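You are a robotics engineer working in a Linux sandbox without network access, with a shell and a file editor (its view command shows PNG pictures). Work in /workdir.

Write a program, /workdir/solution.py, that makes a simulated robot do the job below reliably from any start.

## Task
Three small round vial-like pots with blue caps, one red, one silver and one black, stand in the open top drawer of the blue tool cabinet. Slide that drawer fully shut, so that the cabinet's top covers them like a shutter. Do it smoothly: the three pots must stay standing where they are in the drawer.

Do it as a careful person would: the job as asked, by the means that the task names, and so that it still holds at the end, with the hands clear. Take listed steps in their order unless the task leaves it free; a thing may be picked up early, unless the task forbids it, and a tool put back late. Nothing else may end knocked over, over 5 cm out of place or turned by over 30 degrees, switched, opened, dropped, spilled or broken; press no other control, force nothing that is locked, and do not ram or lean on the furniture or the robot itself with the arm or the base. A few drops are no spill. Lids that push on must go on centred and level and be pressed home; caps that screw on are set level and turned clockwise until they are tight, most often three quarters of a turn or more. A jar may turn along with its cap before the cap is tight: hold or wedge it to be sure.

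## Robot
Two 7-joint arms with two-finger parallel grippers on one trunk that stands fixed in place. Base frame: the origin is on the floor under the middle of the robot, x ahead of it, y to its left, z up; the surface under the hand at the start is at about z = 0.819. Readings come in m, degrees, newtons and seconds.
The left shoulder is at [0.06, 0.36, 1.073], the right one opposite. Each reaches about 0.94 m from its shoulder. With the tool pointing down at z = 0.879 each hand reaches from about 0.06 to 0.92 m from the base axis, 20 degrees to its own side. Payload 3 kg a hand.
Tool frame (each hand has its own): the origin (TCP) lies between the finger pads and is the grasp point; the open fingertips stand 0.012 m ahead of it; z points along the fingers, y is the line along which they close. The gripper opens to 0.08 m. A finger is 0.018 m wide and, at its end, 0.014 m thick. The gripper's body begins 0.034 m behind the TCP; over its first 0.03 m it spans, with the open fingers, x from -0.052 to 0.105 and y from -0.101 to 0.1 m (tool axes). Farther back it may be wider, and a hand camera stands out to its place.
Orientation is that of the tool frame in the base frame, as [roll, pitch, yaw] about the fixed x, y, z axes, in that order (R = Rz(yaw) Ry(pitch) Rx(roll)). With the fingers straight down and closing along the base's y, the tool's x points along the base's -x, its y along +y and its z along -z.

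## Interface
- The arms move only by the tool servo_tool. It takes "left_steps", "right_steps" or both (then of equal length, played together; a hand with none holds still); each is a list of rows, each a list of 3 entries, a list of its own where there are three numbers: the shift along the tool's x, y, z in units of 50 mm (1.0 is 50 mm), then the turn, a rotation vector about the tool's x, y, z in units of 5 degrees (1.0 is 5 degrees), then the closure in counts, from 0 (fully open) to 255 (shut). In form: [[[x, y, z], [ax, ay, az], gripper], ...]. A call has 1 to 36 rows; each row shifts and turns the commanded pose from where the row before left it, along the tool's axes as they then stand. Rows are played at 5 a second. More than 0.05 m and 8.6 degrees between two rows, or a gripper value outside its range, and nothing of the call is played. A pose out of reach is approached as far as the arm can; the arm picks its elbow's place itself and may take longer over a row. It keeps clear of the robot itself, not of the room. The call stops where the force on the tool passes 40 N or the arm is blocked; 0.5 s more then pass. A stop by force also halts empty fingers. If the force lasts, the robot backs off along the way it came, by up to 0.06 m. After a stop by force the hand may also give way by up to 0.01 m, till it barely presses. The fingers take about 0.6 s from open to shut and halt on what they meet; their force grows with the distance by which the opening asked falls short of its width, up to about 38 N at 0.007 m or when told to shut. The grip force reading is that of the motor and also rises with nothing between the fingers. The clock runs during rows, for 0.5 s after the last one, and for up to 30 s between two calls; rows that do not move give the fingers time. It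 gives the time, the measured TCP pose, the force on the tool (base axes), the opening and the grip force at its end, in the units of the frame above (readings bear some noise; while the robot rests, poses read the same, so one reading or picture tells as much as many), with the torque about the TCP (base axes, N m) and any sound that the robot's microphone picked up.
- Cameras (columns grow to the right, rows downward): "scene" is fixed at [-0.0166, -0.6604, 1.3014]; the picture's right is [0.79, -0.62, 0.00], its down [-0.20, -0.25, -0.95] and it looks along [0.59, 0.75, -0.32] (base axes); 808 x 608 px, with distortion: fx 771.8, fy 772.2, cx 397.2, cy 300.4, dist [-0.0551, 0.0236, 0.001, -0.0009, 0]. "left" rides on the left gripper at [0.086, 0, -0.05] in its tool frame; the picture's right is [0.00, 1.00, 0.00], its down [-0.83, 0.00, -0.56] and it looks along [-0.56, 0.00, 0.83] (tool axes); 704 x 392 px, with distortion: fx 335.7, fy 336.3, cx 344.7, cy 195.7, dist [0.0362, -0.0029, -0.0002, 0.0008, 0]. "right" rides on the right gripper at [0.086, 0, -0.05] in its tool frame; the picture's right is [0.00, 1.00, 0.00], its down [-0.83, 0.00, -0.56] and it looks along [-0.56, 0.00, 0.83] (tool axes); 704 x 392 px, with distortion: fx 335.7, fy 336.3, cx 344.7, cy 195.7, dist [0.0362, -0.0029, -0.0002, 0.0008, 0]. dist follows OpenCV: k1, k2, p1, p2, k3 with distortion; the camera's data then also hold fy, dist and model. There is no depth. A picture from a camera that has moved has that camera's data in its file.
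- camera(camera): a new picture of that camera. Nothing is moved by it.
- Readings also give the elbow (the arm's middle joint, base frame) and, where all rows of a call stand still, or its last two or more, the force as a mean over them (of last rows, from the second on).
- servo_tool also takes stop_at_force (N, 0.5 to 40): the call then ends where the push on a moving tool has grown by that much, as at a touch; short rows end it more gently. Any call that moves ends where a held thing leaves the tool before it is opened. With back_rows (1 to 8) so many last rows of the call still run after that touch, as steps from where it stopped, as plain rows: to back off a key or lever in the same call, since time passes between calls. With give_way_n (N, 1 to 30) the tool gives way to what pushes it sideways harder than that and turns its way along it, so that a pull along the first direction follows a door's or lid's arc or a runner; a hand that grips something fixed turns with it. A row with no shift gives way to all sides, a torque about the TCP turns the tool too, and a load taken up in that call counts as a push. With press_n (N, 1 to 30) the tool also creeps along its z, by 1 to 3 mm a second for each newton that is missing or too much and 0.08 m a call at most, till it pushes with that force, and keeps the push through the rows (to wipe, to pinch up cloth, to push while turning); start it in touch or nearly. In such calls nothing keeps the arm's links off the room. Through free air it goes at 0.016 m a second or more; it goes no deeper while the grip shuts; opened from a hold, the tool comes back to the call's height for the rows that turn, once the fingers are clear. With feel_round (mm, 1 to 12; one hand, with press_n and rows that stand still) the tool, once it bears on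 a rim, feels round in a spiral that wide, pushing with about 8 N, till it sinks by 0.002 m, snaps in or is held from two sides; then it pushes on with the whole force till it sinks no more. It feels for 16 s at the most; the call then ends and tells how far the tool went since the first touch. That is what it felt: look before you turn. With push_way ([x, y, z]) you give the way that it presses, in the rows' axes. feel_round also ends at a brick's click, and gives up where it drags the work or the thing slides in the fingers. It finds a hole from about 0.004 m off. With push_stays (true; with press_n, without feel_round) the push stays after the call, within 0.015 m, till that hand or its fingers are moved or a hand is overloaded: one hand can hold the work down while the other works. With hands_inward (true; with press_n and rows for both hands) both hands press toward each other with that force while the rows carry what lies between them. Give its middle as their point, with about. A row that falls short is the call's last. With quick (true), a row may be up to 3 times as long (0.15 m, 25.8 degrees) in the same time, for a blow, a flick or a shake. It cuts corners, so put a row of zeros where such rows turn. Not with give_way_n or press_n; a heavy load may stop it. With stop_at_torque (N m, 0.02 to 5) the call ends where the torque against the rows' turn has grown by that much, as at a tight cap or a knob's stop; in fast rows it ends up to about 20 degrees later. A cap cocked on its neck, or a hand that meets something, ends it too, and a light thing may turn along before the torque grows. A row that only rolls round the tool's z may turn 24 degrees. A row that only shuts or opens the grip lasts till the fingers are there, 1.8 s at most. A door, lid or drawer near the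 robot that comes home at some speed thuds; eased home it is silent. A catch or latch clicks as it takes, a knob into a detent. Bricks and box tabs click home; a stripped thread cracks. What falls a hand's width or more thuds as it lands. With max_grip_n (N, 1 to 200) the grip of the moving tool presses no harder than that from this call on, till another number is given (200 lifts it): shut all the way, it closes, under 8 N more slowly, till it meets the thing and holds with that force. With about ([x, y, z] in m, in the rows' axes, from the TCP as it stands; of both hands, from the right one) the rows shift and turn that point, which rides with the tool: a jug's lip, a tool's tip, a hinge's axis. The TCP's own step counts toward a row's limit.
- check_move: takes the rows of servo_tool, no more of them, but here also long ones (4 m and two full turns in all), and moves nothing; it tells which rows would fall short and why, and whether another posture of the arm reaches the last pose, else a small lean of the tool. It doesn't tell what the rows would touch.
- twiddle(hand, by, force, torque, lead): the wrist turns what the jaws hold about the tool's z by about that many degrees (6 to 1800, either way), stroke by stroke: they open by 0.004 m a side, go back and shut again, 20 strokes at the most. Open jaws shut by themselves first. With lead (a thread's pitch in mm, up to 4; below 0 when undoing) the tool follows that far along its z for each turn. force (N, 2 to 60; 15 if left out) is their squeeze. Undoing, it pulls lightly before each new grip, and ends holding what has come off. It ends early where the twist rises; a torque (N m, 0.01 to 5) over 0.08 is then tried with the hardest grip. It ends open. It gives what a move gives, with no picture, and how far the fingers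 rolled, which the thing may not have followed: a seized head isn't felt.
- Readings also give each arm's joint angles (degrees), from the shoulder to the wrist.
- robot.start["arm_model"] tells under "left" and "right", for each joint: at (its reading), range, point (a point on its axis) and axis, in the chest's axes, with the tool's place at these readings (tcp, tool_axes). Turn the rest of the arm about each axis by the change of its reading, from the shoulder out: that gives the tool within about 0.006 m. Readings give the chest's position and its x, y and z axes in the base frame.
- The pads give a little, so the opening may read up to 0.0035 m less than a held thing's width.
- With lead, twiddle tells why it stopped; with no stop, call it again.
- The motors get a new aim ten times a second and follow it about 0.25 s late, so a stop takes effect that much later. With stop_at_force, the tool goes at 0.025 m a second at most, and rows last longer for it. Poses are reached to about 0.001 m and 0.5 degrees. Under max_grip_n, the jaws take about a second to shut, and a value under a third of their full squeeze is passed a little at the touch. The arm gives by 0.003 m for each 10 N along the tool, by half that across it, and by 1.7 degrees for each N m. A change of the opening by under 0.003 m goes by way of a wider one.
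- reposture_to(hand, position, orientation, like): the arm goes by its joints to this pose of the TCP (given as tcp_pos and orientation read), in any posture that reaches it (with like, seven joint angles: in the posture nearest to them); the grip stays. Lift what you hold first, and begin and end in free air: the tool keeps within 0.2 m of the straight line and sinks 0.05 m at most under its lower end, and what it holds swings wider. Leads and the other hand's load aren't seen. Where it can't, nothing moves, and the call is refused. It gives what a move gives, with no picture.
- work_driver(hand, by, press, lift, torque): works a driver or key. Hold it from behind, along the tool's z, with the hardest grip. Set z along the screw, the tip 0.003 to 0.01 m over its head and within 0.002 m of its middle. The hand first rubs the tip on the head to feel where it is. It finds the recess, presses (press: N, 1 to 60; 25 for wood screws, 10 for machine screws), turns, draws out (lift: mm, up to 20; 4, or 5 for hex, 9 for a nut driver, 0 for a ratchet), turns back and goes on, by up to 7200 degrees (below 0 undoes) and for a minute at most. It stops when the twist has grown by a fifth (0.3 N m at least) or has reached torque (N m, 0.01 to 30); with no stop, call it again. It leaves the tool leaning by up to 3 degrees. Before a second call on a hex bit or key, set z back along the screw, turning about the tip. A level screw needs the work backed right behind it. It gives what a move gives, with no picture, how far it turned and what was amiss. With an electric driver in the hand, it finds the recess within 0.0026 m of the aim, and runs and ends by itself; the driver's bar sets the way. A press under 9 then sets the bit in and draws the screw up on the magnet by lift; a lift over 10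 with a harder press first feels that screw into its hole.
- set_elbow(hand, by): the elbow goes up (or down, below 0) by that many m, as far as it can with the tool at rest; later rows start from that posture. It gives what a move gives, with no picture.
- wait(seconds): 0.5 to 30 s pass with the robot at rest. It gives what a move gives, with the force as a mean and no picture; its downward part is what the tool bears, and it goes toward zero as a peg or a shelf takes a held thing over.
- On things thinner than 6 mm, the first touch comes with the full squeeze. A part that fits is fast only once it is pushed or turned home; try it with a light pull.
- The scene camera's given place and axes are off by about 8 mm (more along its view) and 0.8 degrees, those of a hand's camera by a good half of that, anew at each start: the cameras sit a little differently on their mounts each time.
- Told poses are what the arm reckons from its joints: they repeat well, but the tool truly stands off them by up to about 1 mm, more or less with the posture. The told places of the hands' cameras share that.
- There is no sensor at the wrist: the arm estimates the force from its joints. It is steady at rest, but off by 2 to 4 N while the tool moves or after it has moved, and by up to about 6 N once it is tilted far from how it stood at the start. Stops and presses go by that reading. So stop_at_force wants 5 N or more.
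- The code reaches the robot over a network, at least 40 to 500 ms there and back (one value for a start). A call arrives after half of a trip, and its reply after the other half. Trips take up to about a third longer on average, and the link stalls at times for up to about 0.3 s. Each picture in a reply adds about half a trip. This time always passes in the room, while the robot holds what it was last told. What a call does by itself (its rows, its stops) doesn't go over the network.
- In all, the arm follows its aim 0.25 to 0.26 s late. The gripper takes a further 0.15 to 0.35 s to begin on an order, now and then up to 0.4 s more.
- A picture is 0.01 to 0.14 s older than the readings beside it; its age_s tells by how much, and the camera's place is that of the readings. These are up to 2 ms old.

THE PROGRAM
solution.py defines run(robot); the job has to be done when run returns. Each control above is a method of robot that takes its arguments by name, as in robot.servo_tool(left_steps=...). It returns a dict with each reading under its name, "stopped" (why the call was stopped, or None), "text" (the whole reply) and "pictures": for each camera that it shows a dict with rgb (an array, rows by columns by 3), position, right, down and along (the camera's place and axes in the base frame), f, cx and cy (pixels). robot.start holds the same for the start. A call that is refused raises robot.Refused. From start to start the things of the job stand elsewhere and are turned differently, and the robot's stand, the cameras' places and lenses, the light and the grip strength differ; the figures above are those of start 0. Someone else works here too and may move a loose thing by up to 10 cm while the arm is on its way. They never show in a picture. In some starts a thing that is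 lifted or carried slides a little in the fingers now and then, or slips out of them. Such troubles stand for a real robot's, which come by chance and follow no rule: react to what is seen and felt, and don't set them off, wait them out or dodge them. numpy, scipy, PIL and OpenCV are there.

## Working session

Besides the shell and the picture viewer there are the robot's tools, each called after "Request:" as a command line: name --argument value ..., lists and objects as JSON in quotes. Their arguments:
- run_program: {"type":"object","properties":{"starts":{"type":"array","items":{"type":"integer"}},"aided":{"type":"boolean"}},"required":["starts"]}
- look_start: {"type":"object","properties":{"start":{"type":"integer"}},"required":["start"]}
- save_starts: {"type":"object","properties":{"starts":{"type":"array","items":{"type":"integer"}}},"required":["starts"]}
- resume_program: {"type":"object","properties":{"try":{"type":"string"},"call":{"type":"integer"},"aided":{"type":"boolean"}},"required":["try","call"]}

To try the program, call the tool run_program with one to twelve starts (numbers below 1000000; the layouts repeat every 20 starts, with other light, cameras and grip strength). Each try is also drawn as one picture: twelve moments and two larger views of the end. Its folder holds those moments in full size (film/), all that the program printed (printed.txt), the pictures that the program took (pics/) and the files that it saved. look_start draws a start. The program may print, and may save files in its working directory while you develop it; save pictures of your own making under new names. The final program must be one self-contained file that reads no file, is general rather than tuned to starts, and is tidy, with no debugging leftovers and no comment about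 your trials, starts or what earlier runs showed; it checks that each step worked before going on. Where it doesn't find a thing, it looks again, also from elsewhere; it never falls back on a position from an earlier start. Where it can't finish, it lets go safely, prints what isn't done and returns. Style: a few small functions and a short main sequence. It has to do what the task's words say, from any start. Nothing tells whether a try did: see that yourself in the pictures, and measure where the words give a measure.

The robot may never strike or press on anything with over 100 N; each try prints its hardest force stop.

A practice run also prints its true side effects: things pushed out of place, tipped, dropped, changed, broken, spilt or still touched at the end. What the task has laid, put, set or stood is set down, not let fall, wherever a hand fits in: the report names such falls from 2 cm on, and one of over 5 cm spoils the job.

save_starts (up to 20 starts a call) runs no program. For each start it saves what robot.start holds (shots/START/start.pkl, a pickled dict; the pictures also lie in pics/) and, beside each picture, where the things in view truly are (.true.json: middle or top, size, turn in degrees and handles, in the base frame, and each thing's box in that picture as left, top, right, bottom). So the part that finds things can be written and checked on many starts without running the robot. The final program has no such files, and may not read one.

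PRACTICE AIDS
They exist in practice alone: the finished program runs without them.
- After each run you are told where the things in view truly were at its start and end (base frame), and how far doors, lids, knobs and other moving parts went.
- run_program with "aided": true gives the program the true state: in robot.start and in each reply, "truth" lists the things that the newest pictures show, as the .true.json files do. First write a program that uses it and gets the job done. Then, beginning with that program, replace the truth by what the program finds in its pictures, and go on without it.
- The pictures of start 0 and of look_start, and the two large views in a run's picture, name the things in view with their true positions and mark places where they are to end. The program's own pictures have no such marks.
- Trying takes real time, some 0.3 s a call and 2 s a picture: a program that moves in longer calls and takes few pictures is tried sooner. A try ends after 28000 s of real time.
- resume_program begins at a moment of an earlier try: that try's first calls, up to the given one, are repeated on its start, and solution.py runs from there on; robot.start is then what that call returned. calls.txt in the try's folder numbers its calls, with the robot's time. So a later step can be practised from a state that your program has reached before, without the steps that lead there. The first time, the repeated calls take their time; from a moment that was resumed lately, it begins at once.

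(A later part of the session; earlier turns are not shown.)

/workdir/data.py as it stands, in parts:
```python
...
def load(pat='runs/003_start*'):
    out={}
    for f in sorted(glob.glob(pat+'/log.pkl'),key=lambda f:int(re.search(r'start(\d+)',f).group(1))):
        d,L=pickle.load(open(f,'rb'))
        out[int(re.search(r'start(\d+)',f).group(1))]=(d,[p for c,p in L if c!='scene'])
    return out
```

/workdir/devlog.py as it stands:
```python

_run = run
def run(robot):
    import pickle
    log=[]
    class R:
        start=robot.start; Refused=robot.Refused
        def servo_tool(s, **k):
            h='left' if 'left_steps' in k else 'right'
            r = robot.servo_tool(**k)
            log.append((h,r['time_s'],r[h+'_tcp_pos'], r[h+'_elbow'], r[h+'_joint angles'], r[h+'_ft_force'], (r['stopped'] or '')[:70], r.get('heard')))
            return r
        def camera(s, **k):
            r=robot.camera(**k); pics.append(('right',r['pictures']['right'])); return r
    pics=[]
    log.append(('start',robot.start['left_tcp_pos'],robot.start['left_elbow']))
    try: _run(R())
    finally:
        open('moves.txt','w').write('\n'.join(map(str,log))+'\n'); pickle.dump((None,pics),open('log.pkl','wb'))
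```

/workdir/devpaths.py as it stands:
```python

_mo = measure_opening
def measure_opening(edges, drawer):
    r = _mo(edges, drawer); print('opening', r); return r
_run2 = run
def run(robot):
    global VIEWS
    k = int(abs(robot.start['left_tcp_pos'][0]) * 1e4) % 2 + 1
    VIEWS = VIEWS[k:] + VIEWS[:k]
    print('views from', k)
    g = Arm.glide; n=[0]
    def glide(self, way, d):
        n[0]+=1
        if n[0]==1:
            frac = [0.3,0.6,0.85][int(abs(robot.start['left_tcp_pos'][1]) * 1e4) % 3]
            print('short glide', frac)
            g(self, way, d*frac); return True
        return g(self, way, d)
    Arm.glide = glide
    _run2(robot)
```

```bash
cd /workdir && cat runs/008_start47/moves.txt | cut -c1-260; grep -h -o "'stopped[^']*'.*" runs/008_*/moves.txt | sort | uniq -c; python3 - <<'E'
import json,glob
for s in range(20):
    f=sorted(glob.glob(f'shots/{s}/**/*scene*.true.json',recursive=True))[0]
    t=json.load(open(f))
    items=t if isinstance(t,list) else t.get('things',t)
    for i in items:
        if isinstance(i,dict) and 'top tool' in str(i.get('name')): print(s, i.get('middle'))
E
```

```text
('start', [0.4721, 0.2292, 1.1121], [0.016, 0.3541, 1.3972])
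('left', 2.6, [0.4497, 0.2503, 1.3205], [0.0039, 0.3579, 1.3949], [7.3, -24.3, 6.1, 106.6, 2.5, 97.4, 13.2], [0.2, 0.5, -1.0], '', None)
('right', 7.5, [0.3199, 0.0295, 1.3596], [0.037, -0.329, 1.3968], [24.3, -14.4, 27.3, 90.2, 2.9, 99.3, 51.5], [1.7, -1.4, -1.0], '', None)
('right', 10.6, [0.2904, 0.0299, 1.13], [-0.035, -0.357, 1.385], [26.7, -27.4, 33.2, 135.8, 2.2, 59.7, 57.2], [1.0, -0.4, -1.3], '', None)
('right', 13.1, [0.2991, 0.0022, 1.0017], [-0.0508, -0.326, 1.3778], [15.4, -27.5, 48.9, 155.7, -13.4, 29.8, 74.9], [-1.2, 0.6, -0.3], '', None)
('right', 17.4, [0.2986, 0.0038, 0.9121], [-0.0009, -0.264, 1.379], [-12.7, -18.6, 75.4, 156.5, -32.6, 17.1, 94.8], [-0.9, -0.1, -0.1], '', None)
('right', 25.2, [0.3341, 0.0041, 0.9125], [0.023, -0.2521, 1.3789], [-25.3, -16.5, 82.3, 153.5, -36.5, 15.6, 93.5], [-5.9, -0.7, -3.6], '', None)
('right', 33.1, [0.4125, 0.0041, 0.9123], [0.0659, -0.2218, 1.3692], [-56.9, -17.0, 104.6, 146.2, -34.7, 11.7, 84.5], [-5.6, 1.1, -2.0], '', None)
('right', 34.4, [0.3893, 0.003, 0.9129], [0.0579, -0.2359, 1.3751], [-48.2, -15.1, 98.0, 148.3, -38.2, 13.8, 89.1], [-0.4, 0.7, -1.0], '', None)
('right', 36.0, [0.3893, 0.0037, 1.0028], [0.0119, -0.2881, 1.388], [-4.1, -17.9, 55.9, 147.7, -21.0, 25.7, 71.0], [0.1, -0.3, -1.4], '', None)
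('right', 38.3, [0.29, 0.0295, 1.1297], [-0.0529, -0.3482, 1.379], [20.7, -29.8, 38.4, 136.1, 6.0, 59.4, 53.9], [0.5, -0.1, -1.5], '', None)
('right', 41.1, [0.3208, 0.0289, 1.3599], [0.0308, -0.3221, 1.3959], [17.1, -15.3, 32.8, 90.0, 4.5, 99.7, 50.0], [0.9, 0.2, -2.0], '', None)
('right', 45.3, [0.3969, 0.0046, 1.0012], [0.032, -0.2951, 1.3921], [-1.1, -14.5, 51.5, 146.6, -26.8, 25.9, 74.6], [-0.5, -0.7, -0.3], '', None)
('right', 49.6, [0.3984, 0.001, 0.9108], [0.1569, -0.3088, 1.381], [-13.6, 7.8, 61.1, 143.4, -70.7, 29.4, 109.3], [-1.2, 0.7, -2.2], '', None)
('right', 57.5, [0.4342, 0.0008, 0.9104], [0.191, -0.321, 1.3699], [-15.0, 13.9, 59.8, 138.9, -74.4, 32.1, 107.1], [-5.9, -0.2, -4.7], '', None)
('right', 67.1, [0.5946, 0.0004, 0.9108], [0.287, -0.3429, 1.3072], [-12.0, 33.6, 50.2, 116.2, -78.0, 38.5, 91.5], [-4.6, 1.1, -5.7], '', None)
('right', 72.0, [0.6126, -0.0012, 0.9132], [0.2941, -0.3439, 1.2998], [-11.4, 35.2, 49.3, 113.4, -77.2, 39.0, 89.2], [-1.6, -0.7, -1.1], 'stopped in row 22 (right hand): the force on the tool changed by as mu', 'click')
('right', 73.2, [0.5881, -0.001, 0.913], [0.28, -0.3402, 1.313], [-11.3, 31.8, 49.4, 117.6, -78.7, 38.0, 93.3], [-1.4, 0.1, -1.1], '', None)
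('right', 74.8, [0.5879, -0.0009, 1.0024], [0.233, -0.346, 1.3491], [-19.5, 22.3, 59.2, 118.3, -63.0, 40.2, 81.0], [-0.9, -0.3, -2.0], '', None)
('right', 78.5, [0.2897, 0.0314, 1.1303], [-0.0871, -0.318, 1.3609], [7.9, -35.7, 48.7, 135.1, 15.9, 61.7, 46.3], [0.4, -0.4, -2.1], '', None)
('right', 81.5, [0.3207, 0.0289, 1.3598], [0.013, -0.3049, 1.391], [1.7, -18.8, 43.4, 89.8, 9.6, 100.4, 46.1], [0.2, -0.2, 0.5], '', None)
      2 'stopped in row 19 (right hand): the force on the tool changed by as mu', 'click')
      2 'stopped in row 21 (right hand): the force on the tool changed by as mu', 'click')
      1 'stopped in row 22 (right hand): the force on the tool changed by as mu', 'click')
      1 'stopped in row 24 (right hand): the force on the tool changed by as mu', 'click')
      1 'stopped in row 25 (right hand): the force on the tool changed by as mu', 'click')
      1 'stopped in row 27 (right hand): the force on the tool changed by as mu', 'click')
0 None
1 None
2 None
3 None
4 None
5 None
6 None
7 None
8 None
9 None
10 None
11 None
12 None
13 None
14 None
15 None
16 None
17 None
18 None
19 None
```

View /workdir/runs/008_start47/film.png

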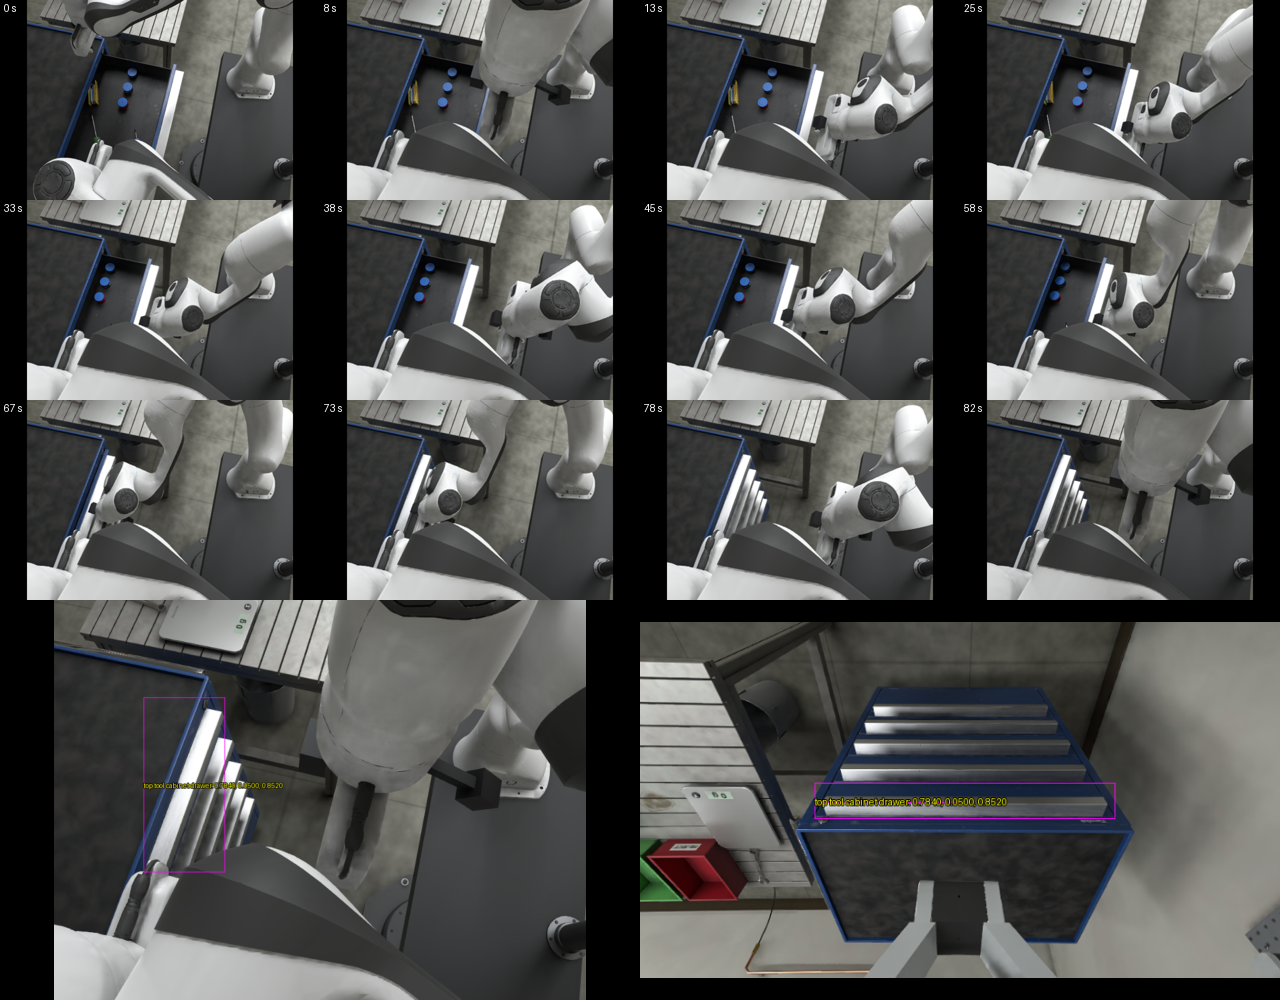

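```bash
cd /workdir && cat > devpaths2.py <<'E'

_run3 = run
def run(robot):
    global blue_edges
    if int(abs(robot.start['right_tcp_pos'][0]) * 1e4) % 2:
        print('BLIND'); blue_edges = lambda p: []
        _run2(robot)
    else:
        _run3(robot)
E
cat v3.py devlog.py devpaths.py devpaths2.py > solution.py
```

```text
(no output)
```

Request:
run_program --starts '[48,68,88,108]'

```text
start 48: the program ran to its end; ended at 27 s after 14 calls; force stops 0; side effects: none; picture: runs/009_start48/film.png
truly, at the start (base frame, m): top tool cabinet drawer middle [0.434, 0.05, 0.852], slid to 0.3 (shut 0.0, open 0.375); capped workpiece middle [0.56, -0.04, 0.831], turned -90.0 degrees; capped workpiece middle [0.56, -0.11, 0.831], turned -90.0 degrees; capped workpiece middle [0.56, -0.18, 0.831], turned -90.0 degrees; cap middle [0.56, -0.11, 0.847], turned -90.0 degrees; cap middle [0.56, -0.18, 0.847], turned -90.0 degrees; cap middle [0.56, -0.04, 0.847], turned -90.0 degrees; stubby screwdriver middle [0.45, 0.28, 0.835], turned -98.0 degrees; hex key set middle [0.628, -0.101, 0.833], turned -68.0 degrees; stubby screwdriver middle [0.465, 0.091, 0.835], turned -64.0 degrees; flat screwdriver middle [0.625, 0.117, 0.834], turned -59.0 degrees
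truly, at the end (base frame, m): top tool cabinet drawer middle [0.434, 0.05, 0.852], slid to 0.3 (shut 0.0, open 0.375); capped workpiece middle [0.56, -0.04, 0.831], turned -90.0 degrees; capped workpiece middle [0.56, -0.11, 0.831], turned -90.0 degrees; capped workpiece middle [0.56, -0.18, 0.831], turned -90.0 degrees; stubby screwdriver middle [0.465, 0.091, 0.835], turned -64.0 degrees
truly, parts that move: top tool cabinet drawer slides from 0 (shut) to 375 (open) mm: 300 at the start, 300 to 300 on the way, 300 at the end
BLIND
Not done: the drawer is not known to be shut, as no open drawer was found from any viewpoint.

start 68: the program ran to its end; ended at 30 s after 14 calls; force stops 0; side effects: none; picture: runs/009_start68/film.png
truly, at the start (base frame, m): top tool cabinet drawer middle [0.434, 0.05, 0.852], slid to 0.3 (shut 0.0, open 0.375); capped workpiece middle [0.56, -0.04, 0.831], turned -90.0 degrees; capped workpiece middle [0.56, -0.11, 0.831], turned -90.0 degrees; capped workpiece middle [0.56, -0.18, 0.831], turned -90.0 degrees; cap middle [0.56, -0.18, 0.847], turned -90.0 degrees; cap middle [0.56, -0.11, 0.847], turned -90.0 degrees; hex key set middle [0.628, -0.101, 0.833], turned -68.0 degrees; cap middle [0.56, -0.04, 0.847], turned -90.0 degrees; stubby screwdriver middle [0.45, 0.28, 0.835], turned -98.0 degrees; flat screwdriver middle [0.625, 0.117, 0.834], turned -59.0 degrees; stubby screwdriver middle [0.465, 0.091, 0.835], turned -64.0 degrees
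truly, at the end (base frame, m): top tool cabinet drawer middle [0.434, 0.05, 0.852], slid to 0.3 (shut 0.0, open 0.375); capped workpiece middle [0.56, -0.04, 0.831], turned -90.0 degrees; capped workpiece middle [0.56, -0.11, 0.831], turned -90.0 degrees; capped workpiece middle [0.56, -0.18, 0.831], turned -90.0 degrees; stubby screwdriver middle [0.465, 0.091, 0.835], turned -64.0 degrees
truly, parts that move: top tool cabinet drawer slides from 0 (shut) to 375 (open) mm: 300 at the start, 300 to 300 on the way, 300 at the end
BLIND
Not done: the drawer is not known to be shut, as no open drawer was found from any viewpoint.

start 88: the program ran to its end; ended at 88 s after 28 calls; force stops 0; side effects: none; picture: runs/009_start88/film.png
truly, at the start (base frame, m): top tool cabinet drawer middle [0.434, 0.05, 0.852], slid to 0.3 (shut 0.0, open 0.375); capped workpiece middle [0.56, -0.04, 0.831], turned -90.0 degrees; capped workpiece middle [0.56, -0.11, 0.831], turned -90.0 degrees; capped workpiece middle [0.56, -0.18, 0.831], turned -90.0 degrees; stubby screwdriver middle [0.45, 0.28, 0.835], turned -98.0 degrees; cap middle [0.56, -0.11, 0.847], turned -90.0 degrees; cap middle [0.56, -0.18, 0.847], turned -90.0 degrees; cap middle [0.56, -0.04, 0.847], turned -90.0 degrees; hex key set middle [0.628, -0.101, 0.833], turned -68.0 degrees; stubby screwdriver middle [0.465, 0.091, 0.835], turned -64.0 degrees; flat screwdriver middle [0.625, 0.117, 0.834], turned -59.0 degrees
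truly, at the end (base frame, m): top tool cabinet drawer middle [0.734, 0.05, 0.852], slid to -0.0 (shut 0.0, open 0.375); capped workpiece middle [0.86, -0.04, 0.831], turned -90.0 degrees; capped workpiece middle [0.86, -0.11, 0.831], turned -90.0 degrees
truly, parts that move: top tool cabinet drawer slides from 0 (shut) to 375 (open) mm: 300 at the start, -0 to 300 on the way, -0 at the end
views from 2
opening None
opening 0.2967875263130613
short glide 0.6
opening 0.1258143943487307
opening -0.0018304573340062252
Done: the drawer is at its end stop and looks flush with the cabinet.

start 108: the program ran to its end; ended at 82 s after 24 calls; force stops 0; side effects: none; picture: runs/009_start108/film.png
truly, at the start (base frame, m): top tool cabinet drawer middle [0.434, 0.05, 0.852], slid to 0.3 (shut 0.0, open 0.375); capped workpiece middle [0.56, -0.04, 0.831], turned -90.0 degrees; capped workpiece middle [0.56, -0.11, 0.831], turned -90.0 degrees; capped workpiece middle [0.56, -0.18, 0.831], turned -90.0 degrees; cap middle [0.56, -0.11, 0.847], turned -90.0 degrees; cap middle [0.56, -0.18, 0.847], turned -90.0 degrees; cap middle [0.56, -0.04, 0.847], turned -90.0 degrees; hex key set middle [0.628, -0.101, 0.833], turned -68.0 degrees; stubby screwdriver middle [0.45, 0.28, 0.835], turned -98.0 degrees; flat screwdriver middle [0.625, 0.117, 0.834], turned -59.0 degrees; stubby screwdriver middle [0.465, 0.091, 0.835], turned -64.0 degrees
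truly, at the end (base frame, m): top tool cabinet drawer middle [0.734, 0.05, 0.852], slid to -0.0 (shut 0.0, open 0.375); capped workpiece middle [0.86, -0.04, 0.831], turned -90.0 degrees
truly, parts that move: top tool cabinet drawer slides from 0 (shut) to 375 (open) mm: 300 at the start, -0 to 300 on the way, -0 at the end; second tool cabinet drawer slides from 0 (shut) to 375 (open) mm: 0 at the start, 0 to 0 on the way, 0 at the end; third tool cabinet drawer slides from 0 (shut) to 375 (open) mm: 0 at the start, 0 to 0 on the way, 0 at the end
views from 1
opening 0.2974914572683933
short glide 0.3
opening 0.20415313409858687
opening -0.0008452000791202937
Done: the drawer is at its end stop and looks flush with the cabinet.
```

```bash
cd /workdir && cp v3.py solution.py && python3 -m py_compile solution.py && (python3 -m pyflakes solution.py 2>/dev/null; true) && diff v2.py solution.py; grep -n -i -E "open\(|pickle|truth|debug|trial" solution.py; wc -l solution.py; ls runs | tail -5
```

```text
19c19
< HANDLE_DROP = 0.003      # the handle's top under the header
---
> HANDLE_DROP = 0.001      # the handle's top under the header
28c28
< SHUT_WITHIN = 0.005
---
> SHUT_WITHIN = 0.008      # what the camera can tell from flush
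33c33
< LEFT_REST = (0.45, 0.27, 1.32)
---
> LEFT_REST = (0.45, 0.25, 1.32)
263c263
<             return opening
---
>             return
272,273c272,273
<         opening = shut_drawer(right)
<         print(f"Done: the drawer is at its end stop and flush to {abs(opening) * 1000:.1f} mm.")
---
>         shut_drawer(right)
>         print("Done: the drawer is at its end stop and looks flush with the cabinet.")
276 solution.py
008_start57
009_start108
009_start48
009_start68
009_start88
```

Request:
run_program --starts '[200,201,202,203,204,205,206,207,208,209]'

```text
start 200: the program ran to its end; ended at 56 s after 15 calls; force stops 0; side effects: none; picture: runs/010_start200/film.png
truly, at the start (base frame, m): top tool cabinet drawer middle [0.484, 0.05, 0.852], slid to 0.3 (shut 0.0, open 0.375); capped workpiece middle [0.601, -0.04, 0.831], turned -90.0 degrees; capped workpiece middle [0.601, -0.11, 0.831], turned -90.0 degrees; capped workpiece middle [0.601, -0.18, 0.831], turned -90.0 degrees; stubby screwdriver middle [0.491, 0.28, 0.835], turned -98.0 degrees; cap middle [0.601, -0.18, 0.847], turned -90.0 degrees; cap middle [0.601, -0.11, 0.847], turned -90.0 degrees; flat screwdriver middle [0.666, 0.117, 0.834], turned -59.0 degrees; stubby screwdriver middle [0.506, 0.091, 0.835], turned -64.0 degrees; cap middle [0.601, -0.04, 0.847], turned -90.0 degrees; hex key set middle [0.678, -0.101, 0.833], turned -68.0 degrees
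truly, at the end (base frame, m): top tool cabinet drawer middle [0.784, 0.05, 0.852], slid to -0.0 (shut 0.0, open 0.375); capped workpiece middle [0.901, -0.04, 0.831], turned -90.0 degrees
truly, parts that move: top tool cabinet drawer slides from 0 (shut) to 375 (open) mm: 300 at the start, -0 to 300 on the way, -0 at the end
Done: the drawer is at its end stop and looks flush with the cabinet.

start 201: the program ran to its end; ended at 51 s after 15 calls; force stops 0; side effects: none; picture: runs/010_start201/film.png
truly, at the start (base frame, m): top tool cabinet drawer middle [0.534, 0.0, 0.852], slid to 0.3 (shut 0.0, open 0.375); capped workpiece middle [0.591, -0.129, 0.831], turned -90.0 degrees; capped workpiece middle [0.591, -0.199, 0.831], turned -90.0 degrees; capped workpiece middle [0.591, -0.269, 0.831], turned -90.0 degrees; cap middle [0.591, -0.199, 0.847], turned -90.0 degrees; cap middle [0.591, -0.129, 0.847], turned -90.0 degrees; cap middle [0.591, -0.269, 0.847], turned -90.0 degrees; hex key set middle [0.728, -0.151, 0.833], turned -68.0 degrees; stubby screwdriver middle [0.481, 0.191, 0.835], turned -98.0 degrees; stubby screwdriver middle [0.496, 0.001, 0.835], turned -64.0 degrees; flat screwdriver middle [0.656, 0.028, 0.834], turned -59.0 degrees
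truly, at the end (base frame, m): top tool cabinet drawer middle [0.834, 0.0, 0.852], slid to -0.0 (shut 0.0, open 0.375); capped workpiece middle [0.891, -0.129, 0.831], turned -90.0 degrees; capped workpiece middle [0.891, -0.199, 0.831], turned -90.0 degrees
truly, parts that move: top tool cabinet drawer slides from 0 (shut) to 375 (open) mm: 300 at the start, -0 to 300 on the way, -0 at the end
Done: the drawer is at its end stop and looks flush with the cabinet.

start 202: the program ran to its end; ended at 53 s after 15 calls; force stops 0; side effects: none; picture: runs/010_start202/film.png
truly, at the start (base frame, m): top tool cabinet drawer middle [0.484, 0.1, 0.852], slid to 0.3 (shut 0.0, open 0.375); capped workpiece middle [0.566, 0.01, 0.831], turned -90.0 degrees; capped workpiece middle [0.566, -0.06, 0.831], turned -90.0 degrees; capped workpiece middle [0.566, -0.13, 0.831], turned -90.0 degrees; cap middle [0.566, -0.13, 0.847], turned -90.0 degrees; cap middle [0.566, -0.06, 0.847], turned -90.0 degrees; cap middle [0.566, 0.01, 0.847], turned -90.0 degrees; stubby screwdriver middle [0.456, 0.33, 0.835], turned -98.0 degrees; hex key set middle [0.678, -0.051, 0.833], turned -68.0 degrees; stubby screwdriver middle [0.471, 0.141, 0.835], turned -64.0 degrees; flat screwdriver middle [0.631, 0.167, 0.834], turned -59.0 degrees
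truly, at the end (base frame, m): top tool cabinet drawer middle [0.784, 0.1, 0.852], slid to -0.0 (shut 0.0, open 0.375); capped workpiece middle [0.866, 0.01, 0.831], turned -90.0 degrees; capped workpiece middle [0.866, -0.06, 0.831], turned -90.0 degrees; capped workpiece middle [0.866, -0.13, 0.831], turned -90.0 degrees
truly, parts that move: top tool cabinet drawer slides from 0 (shut) to 375 (open) mm: 300 at the start, -0 to 300 on the way, -0 at the end
Done: the drawer is at its end stop and looks flush with the cabinet.

start 203: the program ran to its end; ended at 56 s after 15 calls; force stops 0; side effects: none; picture: runs/010_start203/film.png
truly, at the start (base frame, m): top tool cabinet drawer middle [0.534, 0.1, 0.852], slid to 0.3 (shut 0.0, open 0.375); capped workpiece middle [0.64, 0.01, 0.831], turned -90.0 degrees; capped workpiece middle [0.64, -0.06, 0.831], turned -90.0 degrees; capped workpiece middle [0.64, -0.13, 0.831], turned -90.0 degrees; cap middle [0.64, -0.06, 0.847], turned -90.0 degrees; cap middle [0.64, -0.13, 0.847], turned -90.0 degrees; stubby screwdriver middle [0.53, 0.33, 0.835], turned -98.0 degrees; cap middle [0.64, 0.01, 0.847], turned -90.0 degrees; hex key set middle [0.728, -0.051, 0.833], turned -68.0 degrees; stubby screwdriver middle [0.545, 0.141, 0.835], turned -64.0 degrees; flat screwdriver middle [0.705, 0.167, 0.834], turned -59.0 degrees
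truly, at the end (base frame, m): top tool cabinet drawer middle [0.834, 0.1, 0.852], slid to -0.0 (shut 0.0, open 0.375); capped workpiece middle [0.94, 0.01, 0.831], turned -90.0 degrees
truly, parts that move: top tool cabinet drawer slides from 0 (shut) to 375 (open) mm: 300 at the start, -0 to 300 on the way, -0 at the end; second tool cabinet drawer slides from 0 (shut) to 375 (open) mm: 0 at the start, 0 to 0 on the way, 0 at the end; third tool cabinet drawer slides from 0 (shut) to 375 (open) mm: 0 at the start, 0 to 0 on the way, 0 at the end
Done: the drawer is at its end stop and looks flush with the cabinet.

start 204: the program ran to its end; ended at 51 s after 15 calls; force stops 0; side effects: none; picture: runs/010_start204/film.png
truly, at the start (base frame, m): top tool cabinet drawer middle [0.484, -0.05, 0.852], slid to 0.3 (shut 0.0, open 0.375); capped workpiece middle [0.541, -0.169, 0.831], turned -90.0 degrees; capped workpiece middle [0.541, -0.239, 0.831], turned -90.0 degrees; capped workpiece middle [0.541, -0.309, 0.831], turned -90.0 degrees; cap middle [0.541, -0.309, 0.847], turned -90.0 degrees; cap middle [0.541, -0.239, 0.847], turned -90.0 degrees; cap middle [0.541, -0.169, 0.847], turned -90.0 degrees; hex key set middle [0.678, -0.201, 0.833], turned -68.0 degrees; stubby screwdriver middle [0.431, 0.152, 0.835], turned -98.0 degrees; flat screwdriver middle [0.606, -0.012, 0.834], turned -59.0 degrees; stubby screwdriver middle [0.446, -0.038, 0.835], turned -64.0 degrees
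truly, at the end (base frame, m): top tool cabinet drawer middle [0.784, -0.05, 0.852], slid to -0.0 (shut 0.0, open 0.375)
truly, parts that move: top tool cabinet drawer slides from 0 (shut) to 375 (open) mm: 300 at the start, -0 to 300 on the way, -0 at the end
Done: the drawer is at its end stop and looks flush with the cabinet.

start 205: the program ran to its end; ended at 52 s after 15 calls; force stops 0; side effects: none; picture: runs/010_start205/film.png
truly, at the start (base frame, m): top tool cabinet drawer middle [0.484, -0.05, 0.852], slid to 0.3 (shut 0.0, open 0.375); capped workpiece middle [0.599, -0.14, 0.831], turned -90.0 degrees; capped workpiece middle [0.599, -0.21, 0.831], turned -90.0 degrees; capped workpiece middle [0.599, -0.28, 0.831], turned -90.0 degrees; stubby screwdriver middle [0.489, 0.18, 0.835], turned -98.0 degrees; cap middle [0.599, -0.28, 0.847], turned -90.0 degrees; cap middle [0.599, -0.21, 0.847], turned -90.0 degrees; cap middle [0.599, -0.14, 0.847], turned -90.0 degrees; flat screwdriver middle [0.664, 0.017, 0.834], turned -59.0 degrees; stubby screwdriver middle [0.504, -0.009, 0.835], turned -64.0 degrees; hex key set middle [0.678, -0.201, 0.833], turned -68.0 degrees
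truly, at the end (base frame, m): top tool cabinet drawer middle [0.784, -0.05, 0.852], slid to -0.0 (shut 0.0, open 0.375); capped workpiece middle [0.899, -0.14, 0.831], turned -90.0 degrees; capped workpiece middle [0.899, -0.21, 0.831], turned -90.0 degrees
truly, parts that move: top tool cabinet drawer slides from 0 (shut) to 375 (open) mm: 300 at the start, -0 to 300 on the way, -0 at the end
Done: the drawer is at its end stop and looks flush with the cabinet.

start 206: the program ran to its end; ended at 52 s after 15 calls; force stops 0; side effects: none; picture: runs/010_start206/film.png
truly, at the start (base frame, m): top tool cabinet drawer middle [0.484, 0.05, 0.852], slid to 0.3 (shut 0.0, open 0.375); capped workpiece middle [0.541, -0.077, 0.831], turned -90.0 degrees; capped workpiece middle [0.541, -0.147, 0.831], turned -90.0 degrees; capped workpiece middle [0.541, -0.217, 0.831], turned -90.0 degrees; cap middle [0.541, -0.147, 0.847], turned -90.0 degrees; cap middle [0.541, -0.077, 0.847], turned -90.0 degrees; cap middle [0.541, -0.217, 0.847], turned -90.0 degrees; hex key set middle [0.678, -0.101, 0.833], turned -68.0 degrees; stubby screwdriver middle [0.431, 0.244, 0.835], turned -98.0 degrees; stubby screwdriver middle [0.446, 0.054, 0.835], turned -64.0 degrees; flat screwdriver middle [0.606, 0.08, 0.834], turned -59.0 degrees
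truly, at the end (base frame, m): top tool cabinet drawer middle [0.784, 0.05, 0.852], slid to -0.0 (shut 0.0, open 0.375)
truly, parts that move: top tool cabinet drawer slides from 0 (shut) to 375 (open) mm: 300 at the start, -0 to 300 on the way, -0 at the end
Done: the drawer is at its end stop and looks flush with the cabinet.

start 207: the program ran to its end; ended at 50 s after 15 calls; force stops 0; side effects: none; picture: runs/010_start207/film.png
truly, at the start (base frame, m): top tool cabinet drawer middle [0.484, 0.05, 0.852], slid to 0.3 (shut 0.0, open 0.375); capped workpiece middle [0.541, -0.086, 0.831], turned -90.0 degrees; capped workpiece middle [0.541, -0.156, 0.831], turned -90.0 degrees; capped workpiece middle [0.541, -0.226, 0.831], turned -90.0 degrees; cap middle [0.541, -0.226, 0.847], turned -90.0 degrees; cap middle [0.541, -0.156, 0.847], turned -90.0 degrees; cap middle [0.541, -0.086, 0.847], turned -90.0 degrees; hex key set middle [0.678, -0.101, 0.833], turned -68.0 degrees; stubby screwdriver middle [0.431, 0.234, 0.835], turned -98.0 degrees; stubby screwdriver middle [0.446, 0.045, 0.835], turned -64.0 degrees; flat screwdriver middle [0.606, 0.071, 0.834], turned -59.0 degrees
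truly, at the end (base frame, m): top tool cabinet drawer middle [0.784, 0.05, 0.852], slid to -0.0 (shut 0.0, open 0.375); capped workpiece middle [0.841, -0.086, 0.831], turned -90.0 degrees; capped workpiece middle [0.841, -0.156, 0.831], turned -90.0 degrees
truly, parts that move: top tool cabinet drawer slides from 0 (shut) to 375 (open) mm: 300 at the start, -0 to 300 on the way, -0 at the end
Done: the drawer is at its end stop and looks flush with the cabinet.

start 208: the program ran to its end; ended at 53 s after 15 calls; force stops 0; side effects: none; picture: runs/010_start208/film.png
truly, at the start (base frame, m): top tool cabinet drawer middle [0.434, 0.05, 0.852], slid to 0.3 (shut 0.0, open 0.375); capped workpiece middle [0.56, -0.04, 0.831], turned -90.0 degrees; capped workpiece middle [0.56, -0.11, 0.831], turned -90.0 degrees; capped workpiece middle [0.56, -0.18, 0.831], turned -90.0 degrees; cap middle [0.56, -0.18, 0.847], turned -90.0 degrees; cap middle [0.56, -0.11, 0.847], turned -90.0 degrees; hex key set middle [0.628, -0.101, 0.833], turned -68.0 degrees; cap middle [0.56, -0.04, 0.847], turned -90.0 degrees; stubby screwdriver middle [0.45, 0.28, 0.835], turned -98.0 degrees; flat screwdriver middle [0.625, 0.117, 0.834], turned -59.0 degrees; stubby screwdriver middle [0.465, 0.091, 0.835], turned -64.0 degrees
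truly, at the end (base frame, m): top tool cabinet drawer middle [0.734, 0.05, 0.852], slid to -0.0 (shut 0.0, open 0.375)
truly, parts that move: top tool cabinet drawer slides from 0 (shut) to 375 (open) mm: 300 at the start, -0 to 300 on the way, -0 at the end; second tool cabinet drawer slides from 0 (shut) to 375 (open) mm: 0 at the start, 0 to 0 on the way, 0 at the end; third tool cabinet drawer slides from 0 (shut) to 375 (open) mm: 0 at the start, 0 to 0 on the way, 0 at the end
Done: the drawer is at its end stop and looks flush with the cabinet.

start 209: the program ran to its end; ended at 54 s after 15 calls; force stops 0; side effects: none; picture: runs/010_start209/film.png
truly, at the start (base frame, m): top tool cabinet drawer middle [0.434, 0.05, 0.852], slid to 0.3 (shut 0.0, open 0.375); capped workpiece middle [0.548, -0.04, 0.831], turned -90.0 degrees; capped workpiece middle [0.548, -0.11, 0.831], turned -90.0 degrees; capped workpiece middle [0.548, -0.18, 0.831], turned -90.0 degrees; cap middle [0.548, -0.18, 0.847], turned -90.0 degrees; cap middle [0.548, -0.11, 0.847], turned -90.0 degrees; stubby screwdriver middle [0.438, 0.28, 0.835], turned -98.0 degrees; cap middle [0.548, -0.04, 0.847], turned -90.0 degrees; hex key set middle [0.628, -0.101, 0.833], turned -68.0 degrees; flat screwdriver middle [0.613, 0.117, 0.834], turned -59.0 degrees; stubby screwdriver middle [0.453, 0.091, 0.835], turned -64.0 degrees
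truly, at the end (base frame, m): top tool cabinet drawer middle [0.734, 0.05, 0.852], slid to -0.0 (shut 0.0, open 0.375)
truly, parts that move: top tool cabinet drawer slides from 0 (shut) to 375 (open) mm: 300 at the start, -0 to 300 on the way, -0 at the end; second tool cabinet drawer slides from 0 (shut) to 375 (open) mm: 0 at the start, 0 to 0 on the way, 0 at the end; third tool cabinet drawer slides from 0 (shut) to 375 (open) mm: 0 at the start, 0 to 0 on the way, 0 at the end
Done: the drawer is at its end stop and looks flush with the cabinet.
```

Request:
run_program --starts '[310,311,312,313,314,315,316,317,318,319]'

```text
start 310: the program ran to its end; ended at 57 s after 15 calls; force stops 0; side effects: none; picture: runs/011_start310/film.png
truly, at the start (base frame, m): top tool cabinet drawer middle [0.584, -0.05, 0.852], slid to 0.3 (shut 0.0, open 0.375); capped workpiece middle [0.674, -0.14, 0.831], turned -90.0 degrees; capped workpiece middle [0.674, -0.21, 0.831], turned -90.0 degrees; capped workpiece middle [0.674, -0.28, 0.831], turned -90.0 degrees; cap middle [0.674, -0.28, 0.847], turned -90.0 degrees; cap middle [0.674, -0.21, 0.847], turned -90.0 degrees; cap middle [0.674, -0.14, 0.847], turned -90.0 degrees; stubby screwdriver middle [0.564, 0.18, 0.835], turned -98.0 degrees; hex key set middle [0.778, -0.201, 0.833], turned -68.0 degrees; flat screwdriver middle [0.739, 0.017, 0.834], turned -59.0 degrees; stubby screwdriver middle [0.579, -0.009, 0.835], turned -64.0 degrees
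truly, at the end (base frame, m): top tool cabinet drawer middle [0.884, -0.05, 0.852], slid to -0.0 (shut 0.0, open 0.375); capped workpiece middle [0.974, -0.14, 0.831], turned -90.0 degrees; capped workpiece middle [0.974, -0.21, 0.831], turned -90.0 degrees
truly, parts that move: top tool cabinet drawer slides from 0 (shut) to 375 (open) mm: 300 at the start, -0 to 300 on the way, -0 at the end; second tool cabinet drawer slides from 0 (shut) to 375 (open) mm: 0 at the start, 0 to 0 on the way, 0 at the end; third tool cabinet drawer slides from 0 (shut) to 375 (open) mm: 0 at the start, 0 to 0 on the way, 0 at the end
Done: the drawer is at its end stop and looks flush with the cabinet.

start 311: the program ran to its end; ended at 53 s after 15 calls; force stops 0; side effects: none; picture: runs/011_start311/film.png
truly, at the start (base frame, m): top tool cabinet drawer middle [0.434, 0.05, 0.852], slid to 0.3 (shut 0.0, open 0.375); capped workpiece middle [0.491, -0.075, 0.831], turned -90.0 degrees; capped workpiece middle [0.491, -0.145, 0.831], turned -90.0 degrees; capped workpiece middle [0.491, -0.215, 0.831], turned -90.0 degrees; cap middle [0.491, -0.145, 0.847], turned -90.0 degrees; cap middle [0.491, -0.215, 0.847], turned -90.0 degrees; cap middle [0.491, -0.075, 0.847], turned -90.0 degrees; stubby screwdriver middle [0.381, 0.245, 0.835], turned -98.0 degrees; hex key set middle [0.628, -0.101, 0.833], turned -68.0 degrees; flat screwdriver middle [0.556, 0.082, 0.834], turned -59.0 degrees; stubby screwdriver middle [0.396, 0.056, 0.835], turned -64.0 degrees
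truly, at the end (base frame, m): top tool cabinet drawer middle [0.734, 0.05, 0.852], slid to -0.0 (shut 0.0, open 0.375); capped workpiece middle [0.791, -0.075, 0.831], turned -90.0 degrees
truly, parts that move: top tool cabinet drawer slides from 0 (shut) to 375 (open) mm: 300 at the start, -0 to 300 on the way, -0 at the end
Done: the drawer is at its end stop and looks flush with the cabinet.

start 312: the program ran to its end; ended at 51 s after 15 calls; force stops 0; side effects: none; picture: runs/011_start312/film.png
truly, at the start (base frame, m): top tool cabinet drawer middle [0.484, 0.05, 0.852], slid to 0.3 (shut 0.0, open 0.375); capped workpiece middle [0.594, -0.04, 0.831], turned -90.0 degrees; capped workpiece middle [0.594, -0.11, 0.831], turned -90.0 degrees; capped workpiece middle [0.594, -0.18, 0.831], turned -90.0 degrees; stubby screwdriver middle [0.484, 0.28, 0.835], turned -98.0 degrees; cap middle [0.594, -0.18, 0.847], turned -90.0 degrees; stubby screwdriver middle [0.499, 0.091, 0.835], turned -64.0 degrees; cap middle [0.594, -0.11, 0.847], turned -90.0 degrees; cap middle [0.594, -0.04, 0.847], turned -90.0 degrees; flat screwdriver middle [0.659, 0.117, 0.834], turned -59.0 degrees; hex key set middle [0.678, -0.101, 0.833], turned -68.0 degrees
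truly, at the end (base frame, m): top tool cabinet drawer middle [0.784, 0.05, 0.852], slid to -0.0 (shut 0.0, open 0.375); capped workpiece middle [0.894, -0.04, 0.831], turned -90.0 degrees; capped workpiece middle [0.894, -0.11, 0.831], turned -90.0 degrees
truly, parts that move: top tool cabinet drawer slides from 0 (shut) to 375 (open) mm: 300 at the start, -0 to 300 on the way, -0 at the end
Done: the drawer is at its end stop and looks flush with the cabinet.

start 313: the program ran to its end; ended at 50 s after 15 calls; force stops 0; side effects: none; picture: runs/011_start313/film.png
truly, at the start (base frame, m): top tool cabinet drawer middle [0.534, 0.1, 0.852], slid to 0.3 (shut 0.0, open 0.375); capped workpiece middle [0.591, -0.024, 0.831], turned -90.0 degrees; capped workpiece middle [0.591, -0.094, 0.831], turned -90.0 degrees; capped workpiece middle [0.591, -0.164, 0.831], turned -90.0 degrees; cap middle [0.591, -0.094, 0.847], turned -90.0 degrees; cap middle [0.591, -0.024, 0.847], turned -90.0 degrees; cap middle [0.591, -0.164, 0.847], turned -90.0 degrees; stubby screwdriver middle [0.496, 0.107, 0.835], turned -64.0 degrees; stubby screwdriver middle [0.481, 0.297, 0.835], turned -98.0 degrees; flat screwdriver middle [0.656, 0.134, 0.834], turned -59.0 degrees; hex key set middle [0.728, -0.051, 0.833], turned -68.0 degrees
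truly, at the end (base frame, m): top tool cabinet drawer middle [0.834, 0.1, 0.852], slid to -0.0 (shut 0.0, open 0.375); capped workpiece middle [0.891, -0.024, 0.831], turned -90.0 degrees; capped workpiece middle [0.891, -0.094, 0.831], turned -90.0 degrees
truly, parts that move: top tool cabinet drawer slides from 0 (shut) to 375 (open) mm: 300 at the start, -0 to 300 on the way, -0 at the end
Done: the drawer is at its end stop and looks flush with the cabinet.

start 314: the program ran to its end; ended at 57 s after 15 calls; force stops 0; side effects: none; picture: runs/011_start314/film.png
truly, at the start (base frame, m): top tool cabinet drawer middle [0.484, 0.05, 0.852], slid to 0.3 (shut 0.0, open 0.375); capped workpiece middle [0.572, -0.04, 0.831], turned -90.0 degrees; capped workpiece middle [0.572, -0.11, 0.831], turned -90.0 degrees; capped workpiece middle [0.572, -0.18, 0.831], turned -90.0 degrees; stubby screwdriver middle [0.462, 0.28, 0.835], turned -98.0 degrees; cap middle [0.572, -0.18, 0.847], turned -90.0 degrees; flat screwdriver middle [0.637, 0.117, 0.834], turned -59.0 degrees; cap middle [0.572, -0.11, 0.847], turned -90.0 degrees; stubby screwdriver middle [0.477, 0.091, 0.835], turned -64.0 degrees; cap middle [0.572, -0.04, 0.847], turned -90.0 degrees; hex key set middle [0.678, -0.101, 0.833], turned -68.0 degrees
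truly, at the end (base frame, m): top tool cabinet drawer middle [0.784, 0.05, 0.852], slid to -0.0 (shut 0.0, open 0.375); capped workpiece middle [0.872, -0.04, 0.831], turned -90.0 degrees
truly, parts that move: top tool cabinet drawer slides from 0 (shut) to 375 (open) mm: 300 at the start, -0 to 300 on the way, -0 at the end; second tool cabinet drawer slides from 0 (shut) to 375 (open) mm: 0 at the start, 0 to 0 on the way, 0 at the end; third tool cabinet drawer slides from 0 (shut) to 375 (open) mm: 0 at the start, 0 to 0 on the way, 0 at the end
Done: the drawer is at its end stop and looks flush with the cabinet.

start 315: the program ran to its end; ended at 52 s after 15 calls; force stops 0; side effects: none; picture: runs/011_start315/film.png
truly, at the start (base frame, m): top tool cabinet drawer middle [0.584, -0.05, 0.852], slid to 0.3 (shut 0.0, open 0.375); capped workpiece middle [0.607, -0.14, 0.831], turned -90.0 degrees; capped workpiece middle [0.607, -0.21, 0.831], turned -90.0 degrees; capped workpiece middle [0.607, -0.28, 0.831], turned -90.0 degrees; cap middle [0.607, -0.28, 0.847], turned -90.0 degrees; cap middle [0.607, -0.21, 0.847], turned -90.0 degrees; cap middle [0.607, -0.14, 0.847], turned -90.0 degrees; stubby screwdriver middle [0.497, 0.18, 0.835], turned -98.0 degrees; flat screwdriver middle [0.672, 0.017, 0.834], turned -59.0 degrees; stubby screwdriver middle [0.513, -0.01, 0.835], turned -66.0 degrees; hex key set middle [0.778, -0.201, 0.833], turned -68.0 degrees
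truly, at the end (base frame, m): top tool cabinet drawer middle [0.884, -0.05, 0.852], slid to -0.0 (shut 0.0, open 0.375); capped workpiece middle [0.907, -0.14, 0.831], turned -90.0 degrees; capped workpiece middle [0.907, -0.21, 0.831], turned -90.0 degrees
truly, parts that move: top tool cabinet drawer slides from 0 (shut) to 375 (open) mm: 300 at the start, -0 to 300 on the way, -0 at the end
Done: the drawer is at its end stop and looks flush with the cabinet.

start 316: the program ran to its end; ended at 50 s after 15 calls; force stops 0; side effects: none; picture: runs/011_start316/film.png
truly, at the start (base frame, m): top tool cabinet drawer middle [0.534, 0.0, 0.852], slid to 0.3 (shut 0.0, open 0.375); capped workpiece middle [0.591, -0.133, 0.831], turned -90.0 degrees; capped workpiece middle [0.591, -0.203, 0.831], turned -90.0 degrees; capped workpiece middle [0.591, -0.273, 0.831], turned -90.0 degrees; cap middle [0.591, -0.273, 0.847], turned -90.0 degrees; cap middle [0.591, -0.203, 0.847], turned -90.0 degrees; cap middle [0.591, -0.133, 0.847], turned -90.0 degrees; stubby screwdriver middle [0.481, 0.187, 0.835], turned -98.0 degrees; stubby screwdriver middle [0.496, -0.003, 0.835], turned -64.0 degrees; hex key set middle [0.728, -0.151, 0.833], turned -68.0 degrees; flat screwdriver middle [0.656, 0.024, 0.834], turned -59.0 degrees
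truly, at the end (base frame, m): top tool cabinet drawer middle [0.834, 0.0, 0.852], slid to -0.0 (shut 0.0, open 0.375); capped workpiece middle [0.891, -0.133, 0.831], turned -90.0 degrees
truly, parts that move: top tool cabinet drawer slides from 0 (shut) to 375 (open) mm: 300 at the start, -0 to 300 on the way, -0 at the end
Done: the drawer is at its end stop and looks flush with the cabinet.

start 317: the program ran to its end; ended at 51 s after 15 calls; force stops 0; side effects: none; picture: runs/011_start317/film.png
truly, at the start (base frame, m): top tool cabinet drawer middle [0.484, 0.05, 0.852], slid to 0.3 (shut 0.0, open 0.375); capped workpiece middle [0.541, -0.075, 0.831], turned -90.0 degrees; capped workpiece middle [0.541, -0.145, 0.831], turned -90.0 degrees; capped workpiece middle [0.541, -0.215, 0.831], turned -90.0 degrees; cap middle [0.541, -0.145, 0.847], turned -90.0 degrees; cap middle [0.541, -0.215, 0.847], turned -90.0 degrees; cap middle [0.541, -0.075, 0.847], turned -90.0 degrees; hex key set middle [0.678, -0.101, 0.833], turned -68.0 degrees; stubby screwdriver middle [0.431, 0.245, 0.835], turned -98.0 degrees; flat screwdriver middle [0.606, 0.082, 0.834], turned -59.0 degrees; stubby screwdriver middle [0.446, 0.056, 0.835], turned -64.0 degrees
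truly, at the end (base frame, m): top tool cabinet drawer middle [0.784, 0.05, 0.852], slid to -0.0 (shut 0.0, open 0.375)
truly, parts that move: top tool cabinet drawer slides from 0 (shut) to 375 (open) mm: 300 at the start, -0 to 300 on the way, -0 at the end; second tool cabinet drawer slides from 0 (shut) to 375 (open) mm: 0 at the start, 0 to 0 on the way, 0 at the end; third tool cabinet drawer slides from 0 (shut) to 375 (open) mm: 0 at the start, 0 to 0 on the way, 0 at the end
Done: the drawer is at its end stop and looks flush with the cabinet.

start 318: the program ran to its end; ended at 54 s after 15 calls; force stops 0; side effects: none; picture: runs/011_start318/film.png
truly, at the start (base frame, m): top tool cabinet drawer middle [0.484, -0.05, 0.852], slid to 0.3 (shut 0.0, open 0.375); capped workpiece middle [0.509, -0.14, 0.831], turned -90.0 degrees; capped workpiece middle [0.509, -0.21, 0.831], turned -90.0 degrees; capped workpiece middle [0.509, -0.28, 0.831], turned -90.0 degrees; cap middle [0.509, -0.21, 0.847], turned -90.0 degrees; cap middle [0.509, -0.28, 0.847], turned -90.0 degrees; cap middle [0.509, -0.14, 0.847], turned -90.0 degrees; flat screwdriver middle [0.574, 0.017, 0.834], turned -59.0 degrees; stubby screwdriver middle [0.399, 0.18, 0.835], turned -98.0 degrees; hex key set middle [0.678, -0.201, 0.833], turned -68.0 degrees; stubby screwdriver middle [0.414, -0.009, 0.835], turned -64.0 degrees
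truly, at the end (base frame, m): top tool cabinet drawer middle [0.784, -0.05, 0.852], slid to -0.0 (shut 0.0, open 0.375)
truly, parts that move: top tool cabinet drawer slides from 0 (shut) to 375 (open) mm: 300 at the start, -0 to 300 on the way, -0 at the end
Done: the drawer is at its end stop and looks flush with the cabinet.

start 319: the program ran to its end; ended at 51 s after 15 calls; force stops 0; side effects: none; picture: runs/011_start319/film.png
truly, at the start (base frame, m): top tool cabinet drawer middle [0.434, 0.05, 0.852], slid to 0.3 (shut 0.0, open 0.375); capped workpiece middle [0.524, -0.04, 0.831], turned -90.0 degrees; capped workpiece middle [0.524, -0.11, 0.831], turned -90.0 degrees; capped workpiece middle [0.524, -0.18, 0.831], turned -90.0 degrees; cap middle [0.524, -0.18, 0.847], turned -90.0 degrees; hex key set middle [0.628, -0.101, 0.833], turned -68.0 degrees; cap middle [0.524, -0.11, 0.847], turned -90.0 degrees; stubby screwdriver middle [0.414, 0.28, 0.835], turned -98.0 degrees; cap middle [0.524, -0.04, 0.847], turned -90.0 degrees; flat screwdriver middle [0.589, 0.117, 0.834], turned -59.0 degrees; stubby screwdriver middle [0.429, 0.091, 0.835], turned -64.0 degrees
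truly, at the end (base frame, m): top tool cabinet drawer middle [0.734, 0.05, 0.852], slid to -0.0 (shut 0.0, open 0.375); capped workpiece middle [0.824, -0.04, 0.831], turned -90.0 degrees; capped workpiece middle [0.824, -0.11, 0.831], turned -90.0 degrees
truly, parts that move: top tool cabinet drawer slides from 0 (shut) to 375 (open) mm: 300 at the start, -0 to 300 on the way, -0 at the end; second tool cabinet drawer slides from 0 (shut) to 375 (open) mm: 0 at the start, 0 to 0 on the way, 0 at the end; third tool cabinet drawer slides from 0 (shut) to 375 (open) mm: 0 at the start, 0 to 0 on the way, 0 at the end
Done: the drawer is at its end stop and looks flush with the cabinet.
```

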